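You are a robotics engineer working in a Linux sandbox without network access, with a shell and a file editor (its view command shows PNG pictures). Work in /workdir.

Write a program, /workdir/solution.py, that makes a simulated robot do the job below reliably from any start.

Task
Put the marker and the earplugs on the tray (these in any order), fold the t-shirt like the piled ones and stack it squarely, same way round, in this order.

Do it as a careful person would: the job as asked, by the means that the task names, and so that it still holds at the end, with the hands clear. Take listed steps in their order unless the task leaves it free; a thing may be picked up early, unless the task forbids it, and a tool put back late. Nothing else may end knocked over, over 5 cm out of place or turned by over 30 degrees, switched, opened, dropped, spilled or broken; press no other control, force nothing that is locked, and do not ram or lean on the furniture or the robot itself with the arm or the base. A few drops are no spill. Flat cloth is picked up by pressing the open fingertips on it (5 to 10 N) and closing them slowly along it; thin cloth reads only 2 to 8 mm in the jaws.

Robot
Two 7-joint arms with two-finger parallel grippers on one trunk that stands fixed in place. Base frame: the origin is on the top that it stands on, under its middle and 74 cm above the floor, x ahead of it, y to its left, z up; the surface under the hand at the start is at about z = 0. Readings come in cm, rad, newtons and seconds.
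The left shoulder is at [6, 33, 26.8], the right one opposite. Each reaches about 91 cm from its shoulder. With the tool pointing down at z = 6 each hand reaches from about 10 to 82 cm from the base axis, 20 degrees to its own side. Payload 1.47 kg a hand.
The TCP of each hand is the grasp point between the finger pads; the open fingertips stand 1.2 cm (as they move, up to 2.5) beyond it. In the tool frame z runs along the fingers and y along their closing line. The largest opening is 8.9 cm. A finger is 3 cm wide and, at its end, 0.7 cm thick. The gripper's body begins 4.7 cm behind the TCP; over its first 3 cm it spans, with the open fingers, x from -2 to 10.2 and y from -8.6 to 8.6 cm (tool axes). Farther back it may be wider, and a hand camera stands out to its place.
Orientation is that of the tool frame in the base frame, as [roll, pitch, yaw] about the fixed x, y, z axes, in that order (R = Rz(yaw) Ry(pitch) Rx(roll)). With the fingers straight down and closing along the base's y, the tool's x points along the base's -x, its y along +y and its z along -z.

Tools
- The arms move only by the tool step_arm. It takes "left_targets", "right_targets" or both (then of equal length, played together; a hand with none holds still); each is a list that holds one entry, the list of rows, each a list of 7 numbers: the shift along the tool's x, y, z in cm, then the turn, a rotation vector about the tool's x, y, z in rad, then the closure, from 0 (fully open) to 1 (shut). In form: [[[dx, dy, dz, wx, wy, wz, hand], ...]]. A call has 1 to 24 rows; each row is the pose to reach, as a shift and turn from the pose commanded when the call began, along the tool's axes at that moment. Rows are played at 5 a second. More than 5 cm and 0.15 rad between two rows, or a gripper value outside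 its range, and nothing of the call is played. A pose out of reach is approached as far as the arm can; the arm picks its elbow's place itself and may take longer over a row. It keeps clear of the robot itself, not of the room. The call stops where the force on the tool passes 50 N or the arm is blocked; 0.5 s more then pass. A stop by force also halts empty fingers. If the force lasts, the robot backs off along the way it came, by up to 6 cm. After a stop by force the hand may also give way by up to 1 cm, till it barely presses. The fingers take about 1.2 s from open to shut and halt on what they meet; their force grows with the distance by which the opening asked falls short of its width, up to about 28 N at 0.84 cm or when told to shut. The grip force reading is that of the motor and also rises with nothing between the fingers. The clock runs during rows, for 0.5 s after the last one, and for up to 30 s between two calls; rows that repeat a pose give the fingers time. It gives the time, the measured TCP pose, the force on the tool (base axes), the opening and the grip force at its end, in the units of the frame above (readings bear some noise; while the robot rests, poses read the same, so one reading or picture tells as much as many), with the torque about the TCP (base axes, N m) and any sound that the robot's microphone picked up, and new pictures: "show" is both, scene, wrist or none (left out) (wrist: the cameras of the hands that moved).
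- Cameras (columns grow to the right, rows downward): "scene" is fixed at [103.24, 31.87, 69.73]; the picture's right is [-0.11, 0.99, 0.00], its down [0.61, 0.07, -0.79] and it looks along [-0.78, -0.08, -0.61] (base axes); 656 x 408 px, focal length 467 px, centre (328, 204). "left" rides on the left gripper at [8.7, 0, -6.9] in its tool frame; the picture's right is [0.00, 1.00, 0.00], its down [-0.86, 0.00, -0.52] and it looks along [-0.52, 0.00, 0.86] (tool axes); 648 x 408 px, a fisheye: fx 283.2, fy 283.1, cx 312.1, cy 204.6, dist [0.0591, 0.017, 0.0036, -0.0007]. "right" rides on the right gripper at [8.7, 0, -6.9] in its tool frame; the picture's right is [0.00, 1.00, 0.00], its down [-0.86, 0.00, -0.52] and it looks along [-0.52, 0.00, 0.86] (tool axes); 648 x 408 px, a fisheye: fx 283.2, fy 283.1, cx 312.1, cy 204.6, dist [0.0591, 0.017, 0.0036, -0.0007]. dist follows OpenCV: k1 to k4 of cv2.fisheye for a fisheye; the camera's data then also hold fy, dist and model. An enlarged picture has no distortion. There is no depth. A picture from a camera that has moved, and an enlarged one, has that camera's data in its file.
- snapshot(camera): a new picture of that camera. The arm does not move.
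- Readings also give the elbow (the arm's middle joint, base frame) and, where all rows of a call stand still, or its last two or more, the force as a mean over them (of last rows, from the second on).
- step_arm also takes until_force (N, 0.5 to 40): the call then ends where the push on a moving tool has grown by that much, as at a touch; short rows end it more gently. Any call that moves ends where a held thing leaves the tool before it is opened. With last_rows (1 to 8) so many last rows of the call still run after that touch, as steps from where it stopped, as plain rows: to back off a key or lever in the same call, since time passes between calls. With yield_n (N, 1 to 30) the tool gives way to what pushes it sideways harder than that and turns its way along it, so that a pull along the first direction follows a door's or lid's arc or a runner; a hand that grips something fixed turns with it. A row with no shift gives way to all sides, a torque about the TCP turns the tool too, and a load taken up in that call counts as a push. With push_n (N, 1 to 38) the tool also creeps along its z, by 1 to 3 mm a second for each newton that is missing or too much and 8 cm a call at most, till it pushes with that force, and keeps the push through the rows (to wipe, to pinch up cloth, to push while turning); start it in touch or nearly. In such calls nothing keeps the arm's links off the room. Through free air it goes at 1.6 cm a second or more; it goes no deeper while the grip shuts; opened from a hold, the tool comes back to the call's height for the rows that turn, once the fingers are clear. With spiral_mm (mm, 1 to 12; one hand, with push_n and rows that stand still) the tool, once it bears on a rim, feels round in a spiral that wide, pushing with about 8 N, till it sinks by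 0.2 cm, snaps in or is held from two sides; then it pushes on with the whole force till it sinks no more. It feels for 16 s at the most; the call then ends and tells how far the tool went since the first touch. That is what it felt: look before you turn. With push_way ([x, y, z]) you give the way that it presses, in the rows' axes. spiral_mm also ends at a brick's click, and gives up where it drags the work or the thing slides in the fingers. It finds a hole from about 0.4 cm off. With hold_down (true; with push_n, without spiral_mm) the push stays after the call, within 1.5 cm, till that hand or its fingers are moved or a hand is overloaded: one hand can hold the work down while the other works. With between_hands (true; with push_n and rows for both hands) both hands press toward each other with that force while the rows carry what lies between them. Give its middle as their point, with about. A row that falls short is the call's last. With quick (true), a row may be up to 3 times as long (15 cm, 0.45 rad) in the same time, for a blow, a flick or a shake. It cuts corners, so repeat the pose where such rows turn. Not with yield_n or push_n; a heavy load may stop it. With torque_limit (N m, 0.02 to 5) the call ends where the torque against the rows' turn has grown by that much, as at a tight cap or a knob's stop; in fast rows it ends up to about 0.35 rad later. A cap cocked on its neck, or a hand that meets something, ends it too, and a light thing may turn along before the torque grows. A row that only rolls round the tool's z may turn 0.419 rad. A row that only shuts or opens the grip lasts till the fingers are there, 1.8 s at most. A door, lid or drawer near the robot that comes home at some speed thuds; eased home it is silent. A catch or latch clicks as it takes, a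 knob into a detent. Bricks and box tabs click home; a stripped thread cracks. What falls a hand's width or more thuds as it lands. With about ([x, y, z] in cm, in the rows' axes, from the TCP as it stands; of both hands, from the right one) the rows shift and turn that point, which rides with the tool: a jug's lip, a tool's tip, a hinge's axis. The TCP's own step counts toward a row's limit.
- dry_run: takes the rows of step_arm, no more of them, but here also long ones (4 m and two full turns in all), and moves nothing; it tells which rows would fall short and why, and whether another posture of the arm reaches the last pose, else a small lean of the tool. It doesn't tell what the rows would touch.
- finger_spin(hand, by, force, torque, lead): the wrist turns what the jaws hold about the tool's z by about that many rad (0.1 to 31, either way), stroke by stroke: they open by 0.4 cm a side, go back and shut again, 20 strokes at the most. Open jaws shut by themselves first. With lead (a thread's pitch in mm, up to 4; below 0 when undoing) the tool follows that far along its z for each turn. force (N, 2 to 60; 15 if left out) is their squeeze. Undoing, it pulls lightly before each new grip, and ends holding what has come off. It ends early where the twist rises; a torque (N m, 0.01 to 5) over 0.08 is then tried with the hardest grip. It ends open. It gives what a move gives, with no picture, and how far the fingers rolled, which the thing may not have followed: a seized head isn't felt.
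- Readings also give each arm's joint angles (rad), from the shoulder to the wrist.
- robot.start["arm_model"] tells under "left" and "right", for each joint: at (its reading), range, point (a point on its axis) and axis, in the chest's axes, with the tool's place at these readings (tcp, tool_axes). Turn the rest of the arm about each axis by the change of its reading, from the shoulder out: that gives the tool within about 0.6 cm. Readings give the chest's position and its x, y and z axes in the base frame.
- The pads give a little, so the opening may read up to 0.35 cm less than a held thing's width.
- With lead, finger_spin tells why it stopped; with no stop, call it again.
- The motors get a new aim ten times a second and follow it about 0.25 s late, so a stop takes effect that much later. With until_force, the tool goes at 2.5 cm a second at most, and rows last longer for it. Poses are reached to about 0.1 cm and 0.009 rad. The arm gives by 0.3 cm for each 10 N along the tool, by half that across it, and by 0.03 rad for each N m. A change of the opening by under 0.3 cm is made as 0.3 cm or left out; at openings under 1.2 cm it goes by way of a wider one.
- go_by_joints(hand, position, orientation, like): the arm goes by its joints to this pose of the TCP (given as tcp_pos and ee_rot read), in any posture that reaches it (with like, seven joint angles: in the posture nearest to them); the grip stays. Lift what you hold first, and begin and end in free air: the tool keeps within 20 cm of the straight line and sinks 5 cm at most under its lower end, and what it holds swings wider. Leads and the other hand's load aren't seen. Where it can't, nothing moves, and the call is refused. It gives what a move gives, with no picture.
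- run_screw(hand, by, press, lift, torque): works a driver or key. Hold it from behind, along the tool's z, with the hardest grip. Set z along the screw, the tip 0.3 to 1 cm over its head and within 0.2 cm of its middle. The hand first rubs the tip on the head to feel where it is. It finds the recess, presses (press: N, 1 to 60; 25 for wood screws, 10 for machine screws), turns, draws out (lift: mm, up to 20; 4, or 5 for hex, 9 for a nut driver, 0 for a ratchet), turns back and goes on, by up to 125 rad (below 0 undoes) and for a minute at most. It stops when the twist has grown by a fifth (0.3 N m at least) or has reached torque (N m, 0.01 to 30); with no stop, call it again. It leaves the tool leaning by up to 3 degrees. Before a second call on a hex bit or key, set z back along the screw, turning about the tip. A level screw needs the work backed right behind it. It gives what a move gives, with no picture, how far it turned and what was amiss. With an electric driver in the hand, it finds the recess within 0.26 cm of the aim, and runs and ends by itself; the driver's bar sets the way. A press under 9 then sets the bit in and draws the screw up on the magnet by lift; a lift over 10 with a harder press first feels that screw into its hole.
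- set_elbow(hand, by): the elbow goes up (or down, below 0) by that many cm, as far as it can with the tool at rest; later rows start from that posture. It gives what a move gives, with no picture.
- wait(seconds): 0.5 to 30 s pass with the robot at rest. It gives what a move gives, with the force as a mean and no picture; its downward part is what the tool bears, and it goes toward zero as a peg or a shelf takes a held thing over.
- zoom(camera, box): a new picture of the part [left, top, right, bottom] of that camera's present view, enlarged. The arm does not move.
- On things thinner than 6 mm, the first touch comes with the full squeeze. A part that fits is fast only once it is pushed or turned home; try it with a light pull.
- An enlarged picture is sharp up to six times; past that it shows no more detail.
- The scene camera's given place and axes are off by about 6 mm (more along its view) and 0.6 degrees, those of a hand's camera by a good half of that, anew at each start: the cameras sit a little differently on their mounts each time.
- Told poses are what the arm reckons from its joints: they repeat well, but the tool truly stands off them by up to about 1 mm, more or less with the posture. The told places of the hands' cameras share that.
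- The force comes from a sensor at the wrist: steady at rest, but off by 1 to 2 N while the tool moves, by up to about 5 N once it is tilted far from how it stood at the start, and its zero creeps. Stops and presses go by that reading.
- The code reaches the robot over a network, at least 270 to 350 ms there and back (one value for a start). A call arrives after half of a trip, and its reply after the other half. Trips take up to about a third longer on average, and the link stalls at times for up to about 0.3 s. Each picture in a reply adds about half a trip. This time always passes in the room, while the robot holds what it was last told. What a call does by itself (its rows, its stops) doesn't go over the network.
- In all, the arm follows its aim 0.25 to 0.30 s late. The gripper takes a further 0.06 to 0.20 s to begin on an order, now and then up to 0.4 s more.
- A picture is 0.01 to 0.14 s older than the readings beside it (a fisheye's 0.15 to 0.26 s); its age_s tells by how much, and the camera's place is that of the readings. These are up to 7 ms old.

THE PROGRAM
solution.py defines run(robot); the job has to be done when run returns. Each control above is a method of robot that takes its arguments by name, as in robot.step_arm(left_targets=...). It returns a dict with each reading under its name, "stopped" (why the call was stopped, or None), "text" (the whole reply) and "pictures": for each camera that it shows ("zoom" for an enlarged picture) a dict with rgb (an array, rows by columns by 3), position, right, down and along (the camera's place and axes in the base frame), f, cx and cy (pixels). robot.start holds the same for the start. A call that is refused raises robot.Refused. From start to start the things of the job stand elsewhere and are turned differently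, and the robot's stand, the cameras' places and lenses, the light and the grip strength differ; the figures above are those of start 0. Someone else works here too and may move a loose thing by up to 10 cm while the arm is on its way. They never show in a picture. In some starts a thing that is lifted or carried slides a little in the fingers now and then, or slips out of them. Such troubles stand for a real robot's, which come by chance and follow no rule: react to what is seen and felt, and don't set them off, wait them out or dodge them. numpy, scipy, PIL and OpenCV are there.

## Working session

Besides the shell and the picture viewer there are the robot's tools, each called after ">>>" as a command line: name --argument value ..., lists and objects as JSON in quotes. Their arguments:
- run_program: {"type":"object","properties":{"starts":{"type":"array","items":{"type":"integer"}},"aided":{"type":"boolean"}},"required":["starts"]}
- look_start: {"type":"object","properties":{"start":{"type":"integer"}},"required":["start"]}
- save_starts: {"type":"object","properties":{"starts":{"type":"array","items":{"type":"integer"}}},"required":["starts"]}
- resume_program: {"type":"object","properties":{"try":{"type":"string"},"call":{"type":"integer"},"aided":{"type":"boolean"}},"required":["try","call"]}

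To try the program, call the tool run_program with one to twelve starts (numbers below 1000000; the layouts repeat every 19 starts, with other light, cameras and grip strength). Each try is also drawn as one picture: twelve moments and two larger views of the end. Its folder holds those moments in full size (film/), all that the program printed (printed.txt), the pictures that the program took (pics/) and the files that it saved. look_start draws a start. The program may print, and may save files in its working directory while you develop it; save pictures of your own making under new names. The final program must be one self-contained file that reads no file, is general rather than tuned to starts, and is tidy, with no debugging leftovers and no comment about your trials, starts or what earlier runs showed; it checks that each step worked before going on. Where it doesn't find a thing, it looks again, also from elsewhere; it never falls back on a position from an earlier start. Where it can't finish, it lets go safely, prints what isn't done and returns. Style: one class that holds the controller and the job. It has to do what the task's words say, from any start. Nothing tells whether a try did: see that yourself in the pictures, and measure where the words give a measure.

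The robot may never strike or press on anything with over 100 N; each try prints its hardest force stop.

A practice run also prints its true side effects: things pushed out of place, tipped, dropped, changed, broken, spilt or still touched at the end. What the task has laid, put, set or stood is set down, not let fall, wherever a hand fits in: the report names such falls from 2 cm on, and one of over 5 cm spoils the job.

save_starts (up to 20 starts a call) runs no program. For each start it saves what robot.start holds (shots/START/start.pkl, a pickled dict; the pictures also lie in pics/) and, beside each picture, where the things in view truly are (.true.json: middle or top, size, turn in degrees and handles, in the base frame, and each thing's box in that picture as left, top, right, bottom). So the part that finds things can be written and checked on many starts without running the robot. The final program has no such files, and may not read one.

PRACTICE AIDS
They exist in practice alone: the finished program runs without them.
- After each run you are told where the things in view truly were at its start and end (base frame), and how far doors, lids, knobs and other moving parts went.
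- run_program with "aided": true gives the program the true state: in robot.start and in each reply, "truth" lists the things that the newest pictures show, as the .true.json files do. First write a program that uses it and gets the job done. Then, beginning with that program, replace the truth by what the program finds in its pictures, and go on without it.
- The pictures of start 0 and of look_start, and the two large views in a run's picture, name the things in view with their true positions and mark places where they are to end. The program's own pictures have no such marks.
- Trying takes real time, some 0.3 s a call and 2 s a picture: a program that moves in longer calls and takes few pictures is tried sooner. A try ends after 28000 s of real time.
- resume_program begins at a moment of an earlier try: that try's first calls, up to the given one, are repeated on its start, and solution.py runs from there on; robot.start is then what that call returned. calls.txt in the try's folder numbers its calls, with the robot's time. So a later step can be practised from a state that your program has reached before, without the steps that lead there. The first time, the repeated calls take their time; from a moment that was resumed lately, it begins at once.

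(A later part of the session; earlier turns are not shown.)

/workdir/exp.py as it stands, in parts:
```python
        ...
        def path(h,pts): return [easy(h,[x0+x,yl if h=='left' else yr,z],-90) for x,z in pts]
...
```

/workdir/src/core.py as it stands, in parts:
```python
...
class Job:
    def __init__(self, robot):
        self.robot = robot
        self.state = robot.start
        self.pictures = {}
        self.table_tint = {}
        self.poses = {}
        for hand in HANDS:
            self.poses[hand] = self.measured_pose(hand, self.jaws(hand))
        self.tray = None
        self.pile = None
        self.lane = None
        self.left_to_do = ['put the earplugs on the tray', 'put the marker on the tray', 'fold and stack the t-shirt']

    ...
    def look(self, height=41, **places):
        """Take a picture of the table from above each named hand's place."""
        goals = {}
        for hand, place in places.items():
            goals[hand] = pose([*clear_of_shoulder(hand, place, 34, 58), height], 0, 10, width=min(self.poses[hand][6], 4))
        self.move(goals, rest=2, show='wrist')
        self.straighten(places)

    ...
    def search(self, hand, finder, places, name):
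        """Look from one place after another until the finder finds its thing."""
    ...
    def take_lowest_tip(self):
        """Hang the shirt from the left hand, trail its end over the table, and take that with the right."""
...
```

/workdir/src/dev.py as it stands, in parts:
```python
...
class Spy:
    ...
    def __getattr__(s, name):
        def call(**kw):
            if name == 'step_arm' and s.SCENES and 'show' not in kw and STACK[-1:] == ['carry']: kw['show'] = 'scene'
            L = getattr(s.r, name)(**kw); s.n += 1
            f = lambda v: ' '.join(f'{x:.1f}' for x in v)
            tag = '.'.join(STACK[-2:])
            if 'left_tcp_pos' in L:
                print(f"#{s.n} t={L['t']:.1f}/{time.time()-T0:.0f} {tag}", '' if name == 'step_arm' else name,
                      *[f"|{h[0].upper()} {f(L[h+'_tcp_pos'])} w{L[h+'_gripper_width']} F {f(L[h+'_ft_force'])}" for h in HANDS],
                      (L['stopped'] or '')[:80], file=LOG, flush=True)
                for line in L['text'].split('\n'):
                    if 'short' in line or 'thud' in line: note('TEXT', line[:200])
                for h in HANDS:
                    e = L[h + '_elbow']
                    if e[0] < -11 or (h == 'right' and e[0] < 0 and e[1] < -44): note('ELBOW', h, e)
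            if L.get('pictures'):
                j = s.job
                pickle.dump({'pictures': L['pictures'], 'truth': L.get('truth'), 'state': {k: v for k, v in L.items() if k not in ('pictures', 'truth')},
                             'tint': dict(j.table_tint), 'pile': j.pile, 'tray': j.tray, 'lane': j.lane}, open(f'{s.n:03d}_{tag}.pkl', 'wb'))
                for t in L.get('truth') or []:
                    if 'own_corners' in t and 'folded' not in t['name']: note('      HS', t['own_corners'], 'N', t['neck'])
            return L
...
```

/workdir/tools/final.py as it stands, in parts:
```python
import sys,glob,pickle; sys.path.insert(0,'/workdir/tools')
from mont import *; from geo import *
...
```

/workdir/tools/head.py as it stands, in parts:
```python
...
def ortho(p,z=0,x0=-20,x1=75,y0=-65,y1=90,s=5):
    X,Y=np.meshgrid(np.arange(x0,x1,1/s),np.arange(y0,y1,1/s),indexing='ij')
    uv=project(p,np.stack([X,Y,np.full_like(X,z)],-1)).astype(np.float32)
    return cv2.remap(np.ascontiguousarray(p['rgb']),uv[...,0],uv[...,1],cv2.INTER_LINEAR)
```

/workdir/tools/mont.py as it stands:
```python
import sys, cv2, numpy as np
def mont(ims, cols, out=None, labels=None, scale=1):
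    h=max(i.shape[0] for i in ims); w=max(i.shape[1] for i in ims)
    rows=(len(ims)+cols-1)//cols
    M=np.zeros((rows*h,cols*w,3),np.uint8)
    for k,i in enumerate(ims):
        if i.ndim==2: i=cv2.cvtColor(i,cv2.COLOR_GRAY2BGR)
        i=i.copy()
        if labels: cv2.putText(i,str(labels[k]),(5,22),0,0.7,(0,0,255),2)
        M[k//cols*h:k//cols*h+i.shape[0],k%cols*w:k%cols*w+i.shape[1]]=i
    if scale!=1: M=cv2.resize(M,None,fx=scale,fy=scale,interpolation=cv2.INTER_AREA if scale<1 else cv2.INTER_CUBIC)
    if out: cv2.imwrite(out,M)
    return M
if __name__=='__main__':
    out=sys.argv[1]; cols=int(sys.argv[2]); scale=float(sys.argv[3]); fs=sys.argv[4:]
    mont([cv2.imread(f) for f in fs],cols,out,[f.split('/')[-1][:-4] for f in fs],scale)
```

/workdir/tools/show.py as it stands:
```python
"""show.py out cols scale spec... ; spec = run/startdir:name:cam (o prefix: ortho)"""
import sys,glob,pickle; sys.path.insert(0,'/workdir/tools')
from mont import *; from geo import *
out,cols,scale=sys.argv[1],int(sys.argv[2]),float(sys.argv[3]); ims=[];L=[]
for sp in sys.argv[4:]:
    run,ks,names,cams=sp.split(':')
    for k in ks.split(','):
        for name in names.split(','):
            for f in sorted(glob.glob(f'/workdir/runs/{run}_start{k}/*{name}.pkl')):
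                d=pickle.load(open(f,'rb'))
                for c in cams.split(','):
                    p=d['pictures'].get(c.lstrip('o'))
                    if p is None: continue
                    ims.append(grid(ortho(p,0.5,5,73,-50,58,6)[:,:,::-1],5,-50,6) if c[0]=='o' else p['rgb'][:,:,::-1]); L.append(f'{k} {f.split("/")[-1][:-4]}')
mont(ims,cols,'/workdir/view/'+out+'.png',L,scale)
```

>>> run_program --starts '[0,1,2,3,4,5,6,7,9,12,15,18]' --aided true

```text
start 0: the program ran to its end; ended at 214 s after 79 calls; force stops 0; side effects: work tee is still touched; picture: runs/012_start0/film.png
truly, at the start (base frame, cm): marker middle [50.3, -1.1, 0.8], turned 120.0 degrees; tray middle [48.5, 55.9, 1.4], turned -141.0 degrees; earplugs middle [51.5, 22.8, 1.0], turned -93.0 degrees; blue t-shirt middle [28.9, 18.5, 4.1], its own corners (two of the hem, then the upper outer ends) [[19.4, 17.2, 0.9], [29.7, 20.7, 0.1], [20.3, 7.8, 0.8], [21.3, 24.9, 0.1]], the middle of its top edge [39.5, 15.0, 0.4], 12% lying open; washing basket middle [16.8, 56.8, 4.5], turned 167.0 degrees
truly, at the end (base frame, cm): marker middle [47.1, 58.3, 1.2], turned -141.0 degrees; tray middle [48.3, 56.2, 1.4], turned -141.0 degrees; earplugs middle [49.7, 54.5, 1.4], turned 39.0 degrees; blue t-shirt middle [36.5, 24.4, 6.4], its own corners (two of the hem, then the upper outer ends) [[25.7, 8.3, 0.5], [30.4, -3.4, 0.2], [52.8, 12.9, 0.1], [33.7, 46.7, 23.3]], the middle of its top edge [39.7, 43.3, 1.0], 31% lying open; washing basket middle [16.8, 56.8, 4.5], turned 167.0 degrees
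Starting the shirt over: the hem is not where it should be
Starting the shirt over: no sleeve lies open
Stopped, as no attempt at the t-shirt worked. Not done: fold and stack the t-shirt.

start 1: the program ran to its end; ended at 203 s after 76 calls; force stops 0; side effects: none; picture: runs/012_start1/film.png
truly, at the start (base frame, cm): marker middle [49.2, 2.7, 0.8], turned 92.0 degrees; tray middle [43.0, 60.0, 1.4], turned -160.0 degrees; earplugs middle [48.4, 28.4, 1.0], turned 168.0 degrees; blue t-shirt middle [30.1, 15.5, 4.1], its own corners (two of the hem, then the upper outer ends) [[39.6, 16.8, 0.9], [29.3, 13.3, 0.1], [38.7, 26.2, 0.8], [37.7, 9.0, 0.1]], the middle of its top edge [19.5, 19.0, 0.4], 12% lying open; washing basket middle [11.5, 59.3, 4.5], turned 178.0 degrees; folded work shirt middle [35.9, -28.2, 2.9], turned 85.0 degrees
truly, at the end (base frame, cm): marker middle [43.1, 61.5, 1.2], turned -161.0 degrees; tray middle [43.2, 59.5, 1.4], turned -161.0 degrees; earplugs middle [44.5, 57.4, 1.4], turned -161.0 degrees; blue t-shirt middle [38.3, 16.2, 0.4], its own corners (two of the hem, then the upper outer ends) [[63.5, -4.3, -9.8], [64.0, 41.5, -4.2], [26.5, 41.1, 3.7], [23.5, -13.8, 4.3]], the middle of its top edge [39.2, 14.3, 0.7], 61% lying open
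Starting the shirt over: no sleeve lies open
Starting the shirt over: the hem is not where it should be
Stopped, as no attempt at the t-shirt worked. Not done: fold and stack the t-shirt.

start 2: the program ran to its end; ended at 176 s after 68 calls; force stops 0; side effects: work tee is still touched; picture: runs/012_start2/film.png
truly, at the start (base frame, cm): marker middle [48.6, 2.9, 0.8], turned -93.0 degrees; tray middle [47.8, 55.6, 1.4], turned 130.0 degrees; earplugs middle [53.2, 25.8, 1.0], turned -56.0 degrees; blue t-shirt middle [28.9, 18.5, 4.1], its own corners (two of the hem, then the upper outer ends) [[19.4, 17.2, 0.9], [29.7, 20.7, 0.1], [20.3, 7.8, 0.8], [21.3, 24.9, 0.1]], the middle of its top edge [39.5, 15.0, 0.4], 12% lying open; washing basket middle [15.2, 56.9, 4.5], turned 163.0 degrees
truly, at the end (base frame, cm): marker middle [49.1, 55.8, 1.2], turned -50.0 degrees; tray middle [47.3, 55.1, 1.4], turned 130.0 degrees; earplugs middle [45.1, 53.1, 1.4], turned -50.0 degrees; blue t-shirt middle [37.4, 17.9, 5.6], its own corners (two of the hem, then the upper outer ends) [[51.6, -8.5, 0.1], [51.6, 33.3, 0.1], [35.6, 38.9, 25.1], [29.1, -11.3, 1.5]], the middle of its top edge [26.9, 24.8, 0.3], 42% lying open; washing basket middle [15.2, 56.9, 4.5], turned 163.0 degrees
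Starting the shirt over: no sleeve lies open
Starting the shirt over: no sleeve lies open
Stopped, as no attempt at the t-shirt worked. Not done: fold and stack the t-shirt.

start 3: the program ran to its end; ended at 196 s after 75 calls; force stops 0; side effects: none; picture: runs/012_start3/film.png
truly, at the start (base frame, cm): marker middle [48.2, -4.8, 0.8], turned -2.0 degrees; tray middle [51.0, 50.3, 1.4], turned -126.0 degrees; earplugs middle [48.7, 25.5, 1.0], turned -4.0 degrees; blue t-shirt middle [30.1, 10.5, 4.1], its own corners (two of the hem, then the upper outer ends) [[39.6, 11.8, 0.9], [29.3, 8.3, 0.1], [38.7, 21.2, 0.8], [37.7, 4.0, 0.1]], the middle of its top edge [19.5, 14.0, 0.4], 12% lying open; washing basket middle [20.1, 57.1, 4.5], turned -174.0 degrees
truly, at the end (base frame, cm): marker middle [49.5, 51.7, 1.2], turned 54.0 degrees; tray middle [51.3, 50.1, 1.4], turned -126.0 degrees; earplugs middle [53.1, 48.9, 1.4], turned 54.0 degrees; blue t-shirt middle [32.0, 8.3, 0.7], its own corners (two of the hem, then the upper outer ends) [[63.0, -15.6, 0.5], [61.2, 31.0, 1.6], [24.0, 37.1, 3.7], [18.9, -20.8, 2.4]], the middle of its top edge [34.7, 8.4, 0.9], 67% lying open
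Starting the shirt over: no sleeve lies open
Starting the shirt over: the hem is not where it should be
Stopped, as no attempt at the t-shirt worked. Not done: fold and stack the t-shirt.

start 4: the program ran to its end; ended at 166 s after 61 calls; force stops 0; side effects: work tee is still touched; picture: runs/012_start4/film.png
truly, at the start (base frame, cm): marker middle [52.1, -8.9, 0.8], turned 145.0 degrees; tray middle [49.1, 47.2, 1.4], turned -38.0 degrees; earplugs middle [52.3, 28.1, 1.0], turned 173.0 degrees; blue t-shirt middle [28.9, 18.5, 4.1], its own corners (two of the hem, then the upper outer ends) [[19.4, 17.2, 0.9], [29.7, 20.7, 0.1], [20.3, 7.8, 0.8], [21.3, 24.9, 0.1]], the middle of its top edge [39.5, 15.0, 0.4], 12% lying open; washing basket middle [16.3, 56.8, 4.5], turned -179.0 degrees
truly, at the end (base frame, cm): marker middle [50.1, 48.0, 1.2], turned 142.0 degrees; tray middle [48.7, 46.7, 1.4], turned -38.0 degrees; earplugs middle [47.2, 44.8, 1.4], turned 143.0 degrees; blue t-shirt middle [32.6, 13.1, 5.8], its own corners (two of the hem, then the upper outer ends) [[26.1, -10.9, 0.5], [37.9, 9.9, 0.1], [35.9, 36.8, 23.4], [34.6, -12.4, 1.1]], the middle of its top edge [40.2, 23.3, 0.3], 23% lying open; washing basket middle [16.3, 56.8, 4.5], turned -179.0 degrees
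Starting the shirt over: no sleeve lies open
Starting the shirt over: no sleeve lies open
Stopped, as no attempt at the t-shirt worked. Not done: fold and stack the t-shirt.

start 5: the program ran to its end; ended at 243 s after 95 calls; force stops 0; side effects: work tee is still touched; picture: runs/012_start5/film.png
truly, at the start (base frame, cm): marker middle [47.2, -1.8, 0.8], turned 177.0 degrees; tray middle [45.5, 64.7, 1.4], turned 68.0 degrees; earplugs middle [48.5, 29.2, 1.0], turned -18.0 degrees; blue t-shirt middle [30.1, 15.5, 4.1], its own corners (two of the hem, then the upper outer ends) [[39.6, 16.8, 0.9], [29.3, 13.3, 0.1], [38.7, 26.2, 0.8], [37.7, 9.0, 0.1]], the middle of its top edge [19.5, 19.0, 0.4], 12% lying open; washing basket middle [11.7, 59.9, 4.5], turned -167.0 degrees; folded work shirt middle [39.6, -28.2, 2.9], turned 99.0 degrees; folded work shirt middle [38.2, -29.7, 0.9], turned 96.0 degrees
truly, at the end (base frame, cm): marker middle [43.7, 65.7, 1.2], turned -112.0 degrees; tray middle [45.6, 64.6, 1.4], turned 68.0 degrees; earplugs middle [47.6, 63.8, 1.4], turned 68.0 degrees; blue t-shirt middle [35.9, 21.0, 5.6], its own corners (two of the hem, then the upper outer ends) [[60.1, 28.7, 0.1], [45.9, -9.1, 0.2], [28.8, 1.9, 2.9], [32.6, 44.9, 25.6]], the middle of its top edge [31.8, 31.8, 1.0], 46% lying open; washing basket middle [11.7, 59.9, 4.5], turned -167.0 degrees
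Starting the shirt over: the hem is not where it should be
Starting the shirt over: no sleeve lies open
Stopped, as no attempt at the t-shirt worked. Not done: fold and stack the t-shirt.

start 6: the program ran to its end; ended at 203 s after 71 calls; force stops 0; side effects: work tee is still touched; picture: runs/012_start6/film.png
truly, at the start (base frame, cm): marker middle [54.1, 1.5, 0.8], turned -35.0 degrees; tray middle [46.7, 66.3, 1.4], turned 146.0 degrees; earplugs middle [51.5, 33.7, 1.0], turned -142.0 degrees; blue t-shirt middle [30.1, 20.5, 4.1], its own corners (two of the hem, then the upper outer ends) [[39.6, 21.8, 0.9], [29.3, 18.3, 0.1], [38.7, 31.2, 0.8], [37.7, 14.1, 0.1]], the middle of its top edge [19.5, 24.0, 0.4], 12% lying open; washing basket middle [11.6, 67.7, 4.5], turned -177.0 degrees; folded work shirt middle [37.3, -23.9, 2.9], turned 106.0 degrees
truly, at the end (base frame, cm): marker middle [48.1, 67.1, 1.2], turned -35.0 degrees; tray middle [46.5, 65.9, 1.4], turned 146.0 degrees; earplugs middle [45.0, 63.5, 1.4], turned 145.0 degrees; blue t-shirt middle [30.5, 24.8, 2.7], its own corners (two of the hem, then the upper outer ends) [[26.6, 4.7, 0.2], [48.1, 24.3, 1.4], [30.4, 35.7, 4.8], [25.1, 2.3, 1.3]], the middle of its top edge [26.6, 34.3, 0.2], 24% lying open; folded work shirt middle [37.3, -23.9, 2.9], turned 106.0 degrees; folded work shirt middle [36.1, -24.8, 0.9], turned 104.0 degrees
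Starting the shirt over: no sleeve lies open
Stopped, as no attempt at the t-shirt worked. Not done: fold and stack the t-shirt.

start 7: the program ran to its end; ended at 168 s after 60 calls; force stops 0; side effects: work tee is still touched; picture: runs/012_start7/film.png
truly, at the start (base frame, cm): marker middle [50.3, 0.9, 0.8], turned 176.0 degrees; tray middle [51.4, 63.2, 1.4], turned 102.0 degrees; earplugs middle [57.6, 21.5, 1.0], turned 142.0 degrees; blue t-shirt middle [30.1, 15.5, 4.1], its own corners (two of the hem, then the upper outer ends) [[39.6, 16.8, 0.9], [29.3, 13.3, 0.1], [38.7, 26.2, 0.8], [37.7, 9.0, 0.1]], the middle of its top edge [19.5, 19.0, 0.4], 12% lying open; washing basket middle [21.0, 58.7, 4.5], turned 163.0 degrees; folded work shirt middle [42.1, -27.8, 2.9], turned 92.0 degrees
truly, at the end (base frame, cm): marker middle [53.5, 62.9, 1.2], turned -78.0 degrees; tray middle [50.9, 63.1, 1.4], turned 101.0 degrees; earplugs middle [48.8, 62.0, 1.4], turned -79.0 degrees; blue t-shirt middle [32.6, 18.8, 5.9], its own corners (two of the hem, then the upper outer ends) [[28.0, -6.3, 0.6], [37.4, 7.9, 0.6], [35.5, 43.2, 24.6], [39.2, -6.8, 0.5]], the middle of its top edge [43.6, 29.9, 0.3], 26% lying open; washing basket middle [21.0, 58.7, 4.5], turned 163.0 degrees
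Starting the shirt over: no sleeve lies open
Starting the shirt over: no sleeve lies open
Stopped, as no attempt at the t-shirt worked. Not done: fold and stack the t-shirt.

start 9: the program ran to its end; ended at 192 s after 73 calls; force stops 0; side effects: none; picture: runs/012_start9/film.png
truly, at the start (base frame, cm): marker middle [47.9, 1.6, 0.8], turned 47.0 degrees; tray middle [45.1, 62.5, 1.4], turned 179.0 degrees; earplugs middle [57.1, 29.7, 1.0], turned 163.0 degrees; blue t-shirt middle [28.9, 18.5, 4.1], its own corners (two of the hem, then the upper outer ends) [[19.4, 17.2, 0.9], [29.7, 20.7, 0.1], [20.3, 7.8, 0.8], [21.3, 24.9, 0.1]], the middle of its top edge [39.5, 15.0, 0.4], 12% lying open; washing basket middle [15.9, 57.2, 4.5], turned -176.0 degrees
truly, at the end (base frame, cm): marker middle [45.6, 63.8, 1.2], turned -1.0 degrees; tray middle [45.1, 62.1, 1.4], turned 178.0 degrees; earplugs middle [45.1, 59.1, 1.4], turned 178.0 degrees; blue t-shirt middle [36.4, 12.2, 0.4], its own corners (two of the hem, then the upper outer ends) [[63.8, -9.4, -6.7], [64.6, 35.6, -2.2], [25.7, 36.5, 3.1], [21.3, -14.7, 2.5]], the middle of its top edge [37.7, 10.2, 0.8], 65% lying open
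Starting the shirt over: no sleeve lies open
Starting the shirt over: the hem is not where it should be
Stopped, as no attempt at the t-shirt worked. Not done: fold and stack the t-shirt.

start 12: the program ran to its end; ended at 210 s after 76 calls; force stops 0; side effects: work tee is still touched; picture: runs/012_start12/film.png
truly, at the start (base frame, cm): marker middle [52.9, 1.1, 0.8], turned 1.0 degrees; tray middle [49.9, 55.7, 1.4], turned 18.0 degrees; earplugs middle [53.8, 27.0, 1.0], turned -75.0 degrees; blue t-shirt middle [28.9, 18.5, 4.1], its own corners (two of the hem, then the upper outer ends) [[19.4, 17.2, 0.9], [29.7, 20.7, 0.1], [20.3, 7.8, 0.8], [21.3, 24.9, 0.1]], the middle of its top edge [39.5, 15.0, 0.4], 12% lying open; washing basket middle [16.7, 59.1, 4.5], turned -178.0 degrees
truly, at the end (base frame, cm): marker middle [49.3, 57.4, 1.2], turned 18.0 degrees; tray middle [50.0, 55.2, 1.4], turned 18.0 degrees; earplugs middle [51.0, 53.0, 1.4], turned 18.0 degrees; blue t-shirt middle [32.0, 7.8, 4.5], its own corners (two of the hem, then the upper outer ends) [[36.5, 39.3, 26.7], [43.0, 22.1, 0.2], [28.7, -14.0, 0.8], [43.9, 6.9, 0.1]], the middle of its top edge [28.5, -16.7, 2.8], 27% lying open; washing basket middle [16.7, 59.1, 4.5], turned -178.0 degrees
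Starting the shirt over: the hem is not where it should be
Starting the shirt over: no sleeve lies open
Stopped, as no attempt at the t-shirt worked. Not done: fold and stack the t-shirt.

start 15: the program ran to its end; ended at 207 s after 82 calls; force stops 0; side effects: work tee is still touched; picture: runs/012_start15/film.png
truly, at the start (base frame, cm): marker middle [55.3, -2.1, 0.8], turned 153.0 degrees; tray middle [45.8, 51.5, 1.4], turned -15.0 degrees; earplugs middle [52.4, 26.5, 1.0], turned 9.0 degrees; blue t-shirt middle [30.1, 15.5, 4.1], its own corners (two of the hem, then the upper outer ends) [[39.6, 16.8, 0.9], [29.3, 13.3, 0.1], [38.7, 26.2, 0.8], [37.7, 9.1, 0.1]], the middle of its top edge [19.5, 19.0, 0.4], 12% lying open; washing basket middle [16.1, 56.5, 4.5], turned -175.0 degrees
truly, at the end (base frame, cm): marker middle [46.5, 52.7, 1.2], turned 165.0 degrees; tray middle [45.7, 50.9, 1.4], turned -15.0 degrees; earplugs middle [45.2, 48.5, 1.4], turned -16.0 degrees; blue t-shirt middle [32.7, 18.3, 7.2], its own corners (two of the hem, then the upper outer ends) [[46.4, 17.8, 0.2], [29.1, -6.7, 0.2], [25.2, -7.1, 0.3], [37.7, 40.5, 19.4]], the middle of its top edge [25.3, 28.9, 3.9], 25% lying open; washing basket middle [16.1, 56.5, 4.5], turned -175.0 degrees
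Starting the shirt over: the hem is not where it should be
Starting the shirt over: no sleeve lies open
Stopped, as no attempt at the t-shirt worked. Not done: fold and stack the t-shirt.

start 18: the program ran to its end; ended at 241 s after 86 calls; force stops 0; side effects: work tee is still touched; picture: runs/012_start18/film.png
truly, at the start (base frame, cm): marker middle [48.0, 0.4, 0.8], turned -6.0 degrees; tray middle [50.6, 57.1, 1.4], turned -75.0 degrees; earplugs middle [54.4, 20.0, 1.0], turned -114.0 degrees; blue t-shirt middle [30.1, 10.5, 4.1], its own corners (two of the hem, then the upper outer ends) [[39.6, 11.8, 0.9], [29.3, 8.3, 0.1], [38.7, 21.2, 0.8], [37.7, 4.0, 0.1]], the middle of its top edge [19.5, 14.0, 0.4], 12% lying open; washing basket middle [21.8, 55.9, 4.5], turned 174.0 degrees
truly, at the end (base frame, cm): marker middle [53.4, 58.0, 1.2], turned 105.0 degrees; tray middle [50.8, 57.2, 1.4], turned -75.0 degrees; earplugs middle [48.7, 56.7, 1.4], turned -75.0 degrees; blue t-shirt middle [35.0, 11.0, 6.1], its own corners (two of the hem, then the upper outer ends) [[26.2, -2.9, 0.2], [24.8, -20.8, 1.0], [49.9, -2.7, 0.1], [31.9, 37.9, 23.7]], the middle of its top edge [43.6, 32.8, 0.5], 34% lying open; washing basket middle [21.8, 55.9, 4.5], turned 174.0 degrees
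Starting the shirt over: the hem is not where it should be
Starting the shirt over: no sleeve lies open
Stopped, as no attempt at the t-shirt worked. Not done: fold and stack the t-shirt.
```

```bash
cd /workdir && for k in 0 1 2 3 4 5 6 7 9 12 15 18; do echo "== $k"; awk '/take_any_tip/{f=1} f' runs/012_start$k/log.txt | grep -E "^ +(=|!!|ELBOW|TEXT)" | grep -vE "find_shirt|= corner|= pinch |!! take_sleeves|!! fold_in|= stretch" | cut -c1-110 | tr -s ' ' | tr '\n' ';'; echo; done
```

```text
== 0
 = pinch_tip True; = pinch_tip True; = spread 66.81; = match_sleeve (0.38, [54.04, -1.16], [-0.66, 0.75], 1); = pinch_tip True; = take_sleeves True; = spread 64.70; = fit_line [-0.0, 40.38]; = fit_line [-0.02, -6.83]; = fit_line [-0.01, 4.85]; = find_hem [-0.01, 4.85]; !! find_fold_line the hem is not where it should be; = pinch_tip True; = pinch_tip True; = spread 56.87; = match_sleeve (1.29, [25.64, -0.44], [0.82, 0.58], -1); !! fold_and_stack no attempt at the t-shirt worked;
== 1
 = pinch_tip True; = pinch_tip True; = spread 60.97; = match_sleeve (1.17, [55.13, -5.89], [-0.59, 0.81], 1); = pinch_tip True; = spread 64.90; = match_sleeve (0.73, [47.04, -6.56], [-0.53, 0.85], 1); = pinch_tip True; = take_sleeves True; = spread 65.72; = fit_line [0.09, 36.15]; = fit_line [0.09, -10.91]; = fit_line [-0.11, 9.01]; = find_hem [-0.11, 9.01]; !! find_fold_line the hem is not where it should be; !! fold_and_stack no attempt at the t-shirt worked;
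== 2
 = pinch_tip True; = pinch_tip True; = spread 60.80; = match_sleeve (1.19, [54.23, 37.6], [-0.64, -0.76], -1); = pinch_tip True; = spread 60.30; = match_sleeve (1.37, [54.38, -9.43], [-0.46, 0.89], 1); !! fold_and_stack no attempt at the t-shirt worked;
== 3
 = pinch_tip True; = pinch_tip True; = spread 59.35; = match_sleeve (1.10, [34.96, -15.89], [-0.48, 0.88], 1); = pinch_tip True; = spread 64.30; = match_sleeve (0.66, [52.44, -7.36], [-0.6, 0.8], 1); = pinch_tip True; = take_sleeves True; = spread 63.73; = fit_line [0.01, 31.71]; = fit_line [0.0, -15.2]; = fit_line [0.0, 0.0]; = find_hem [0.0, 0.0]; !! find_fold_line the hem is not where it should be; !! fold_and_stack no attempt at the t-shirt worked;
== 4
 = pinch_tip True; = pinch_tip True; = spread 60.94; = match_sleeve (1.23, [53.53, -10.08], [-0.45, 0.89], 1); = pinch_tip True; = spread 60.30; = match_sleeve (1.11, [37.0, -13.66], [-0.21, 0.98], 1); !! fold_and_stack no attempt at the t-shirt worked;
== 5
 = pinch_tip True; = pinch_tip True; = spread 64.34; = match_sleeve (0.83, [54.88, -2.48], [-0.59, 0.81], 1); = pinch_tip True; = take_sleeves True; = spread 65.94; = fit_line [0.03, 38.72]; = fit_line [0.02, -8.01]; = fit_line [-0.04, 5.21]; = find_hem [-0.04, 5.21]; !! find_fold_line the hem is not where it should be; = pinch_tip True; = pinch_tip True; = spread 53.74; = match_sleeve (1.54, [45.73, -9.09], [-0.16, 0.99], 1); !! fold_and_stack no attempt at the t-shirt worked;
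== 6
 = pinch_tip True; TEXT right hand out of reach, approached as far as the arm can: row 6 (row 6: the arm is stretched; short ; = pinch_tip True; = spread 60.38; = match_sleeve (1.07, [52.55, -0.29], [-0.48, 0.88], 1); TEXT right hand out of reach, approached as far as the arm can: row 6 (row 6: the arm is stretched; short ; = pinch_tip True; = spread 58.53; = match_sleeve (0.99, [47.32, 24.71], [-0.99, 0.14], 1); = pinch_tip True; = take_sleeves False; !! fold_and_stack no attempt at the t-shirt worked;
== 7
 = pinch_tip True; = pinch_tip True; = spread 62.44; = match_sleeve (1.13, [53.76, 3.16], [-0.65, 0.76], 1); = pinch_tip True; = spread 54.81; = match_sleeve (1.33, [26.31, -5.53], [0.69, 0.73], -1); !! fold_and_stack no attempt at the t-shirt worked;
== 9
 = pinch_tip True; = pinch_tip True; = spread 62.23; = match_sleeve (1.20, [52.7, -9.12], [-0.45, 0.89], 1); = pinch_tip True; = spread 63.07; = match_sleeve (0.62, [51.72, -7.43], [-0.66, 0.75], 1); = pinch_tip True; = take_sleeves True; = spread 65.25; = fit_line [0.05, 33.95]; = fit_line [0.04, -12.78]; = fit_line [-0.06, 5.76]; = find_hem [-0.06, 5.76]; !! find_fold_line the hem is not where it should be; !! fold_and_stack no attempt at the t-shirt worked;
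== 12
 = pinch_tip True; = pinch_tip True; = spread 64.87; = match_sleeve (0.87, [53.58, -4.84], [-0.81, 0.59], 1); = pinch_tip True; = take_sleeves True; = spread 64.20; = fit_line [-0.01, 32.29]; = fit_line [-0.02, -14.48]; = fit_line [-0.0, 0.01]; = find_hem [-0.0, 0.01]; !! find_fold_line the hem is not where it should be; TEXT left hand out of reach, approached as far as the arm can: row 5 (row 5: the arm is stretched; short b; = pinch_tip True; = pinch_tip True; = spread 65.23; = match_sleeve (1.47, [23.1, -13.83], [0.92, 0.38], -1); !! fold_and_stack no attempt at the t-shirt worked;
== 15
 = pinch_tip True; = pinch_tip True; = spread 64.01; = match_sleeve (0.88, [54.88, -7.88], [-0.61, 0.79], 1); = pinch_tip True; = take_sleeves True; = spread 65.47; = fit_line [0.04, 33.16]; = fit_line [0.03, -14.22]; = fit_line [-0.02, 3.93]; = find_hem [-0.02, 3.93]; !! find_fold_line the hem is not where it should be; = pinch_tip True; = pinch_tip True; = spread 55.63; = match_sleeve (1.52, [25.96, -9.76], [0.54, 0.84], -1); !! fold_and_stack no attempt at the t-shirt worked;
== 18
 = pinch_tip True; = pinch_tip True; = spread 67.67; = match_sleeve (0.70, [55.49, -8.35], [-0.72, 0.7], 1); = pinch_tip True; = take_sleeves True; = spread 64.24; = fit_line [0.06, 28.97]; = fit_line [0.03, -17.63]; = fit_line [-0.05, 5.64]; = find_hem [-0.05, 5.64]; !! find_fold_line the hem is not where it should be; = pinch_tip True; = pinch_tip True; = spread 65.38; = match_sleeve (1.14, [52.9, -5.32], [-0.73, 0.68], 1); !! fold_and_stack no attempt at the t-shirt worked;
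```

```bash
cd /workdir && python3 tools/show.py a 5 0.6 012:0,1,2,3,4,5,6,7,9,12,15,18:lay_slantwise.look:oright && python3 -c "
import cv2; print(cv2.imread('/workdir/view/a.png').shape)"
```

```text
(1224, 1944, 3)
```

View /workdir/view/a.png

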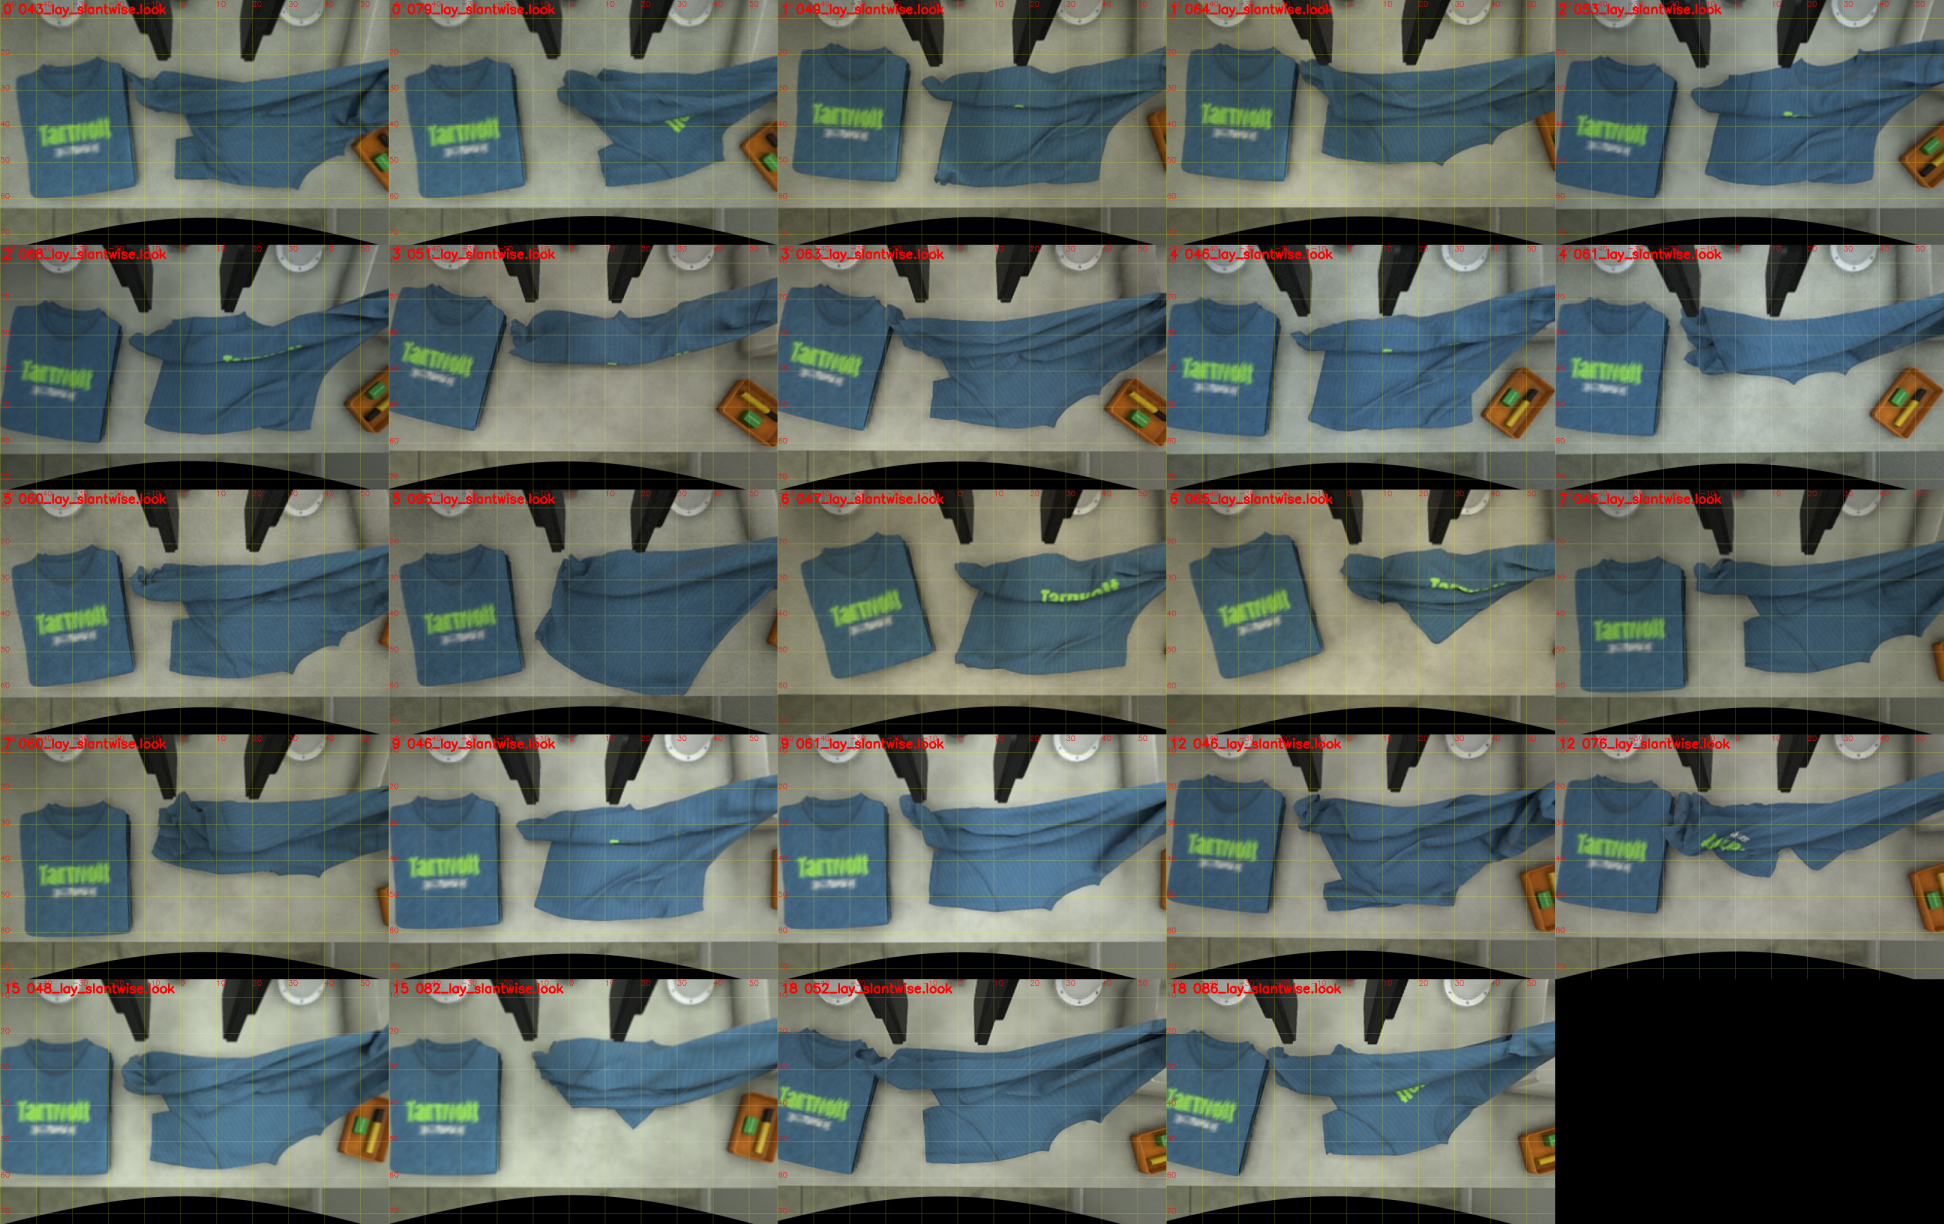

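```bash
cd /workdir && cat > tools/tail.py <<'EOF'
import sys,glob,pickle,re; sys.path.insert(0,'/workdir/tools')
from mont import *; from geo import *
run=sys.argv[1]; ims=[];L=[]
for k in sys.argv[2].split(','):
    log=open(f'runs/{run}_start{k}/log.txt').read()
    for f in sorted(glob.glob(f'runs/{run}_start{k}/*take_lowest_tip.look.pkl')):
        d=pickle.load(open(f,'rb')); n=int(f.split('/')[-1][:3])
        m=re.search(r'= corner \(\[(.*?)\], \[(.*?)\]\)',log[log.index(f'#{n} '):])
        tip=np.array(eval(m.group(1))); inw=np.array(eval(m.group(2)))
        x0,y0,s=tip[0]-18,tip[1]-12,9
        im=np.ascontiguousarray(ortho(d['pictures']['right'],0.5,x0,x0+34,y0,y0+42,s)[:,:,::-1])
        P=lambda p:(int((p[1]-y0)*s),int((p[0]-x0)*s))
        cv2.circle(im,P(tip+2.8*inw),4,(0,0,255),1)
        for t in d['truth'] or []:
            if 'own_corners' in t and 'folded' not in t['name']:
                for c,nm in zip(t['own_corners'],('h0','h1','s0','s1')):
                    if c[2]<6: cv2.putText(im,nm,P(c),0,0.45,(0,255,255)); cv2.circle(im,P(c),2,(0,255,255),-1)
        ims.append(im[:305,:377]); L.append(f'{k} #{n} {tip.round(0)}')
mont(ims,5,'/workdir/view/a.png',L,1)
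EOF
python3 tools/tail.py 012 0,1,2,3,4,5,6,7,9,12,15,18
```

```text
(no output)
```

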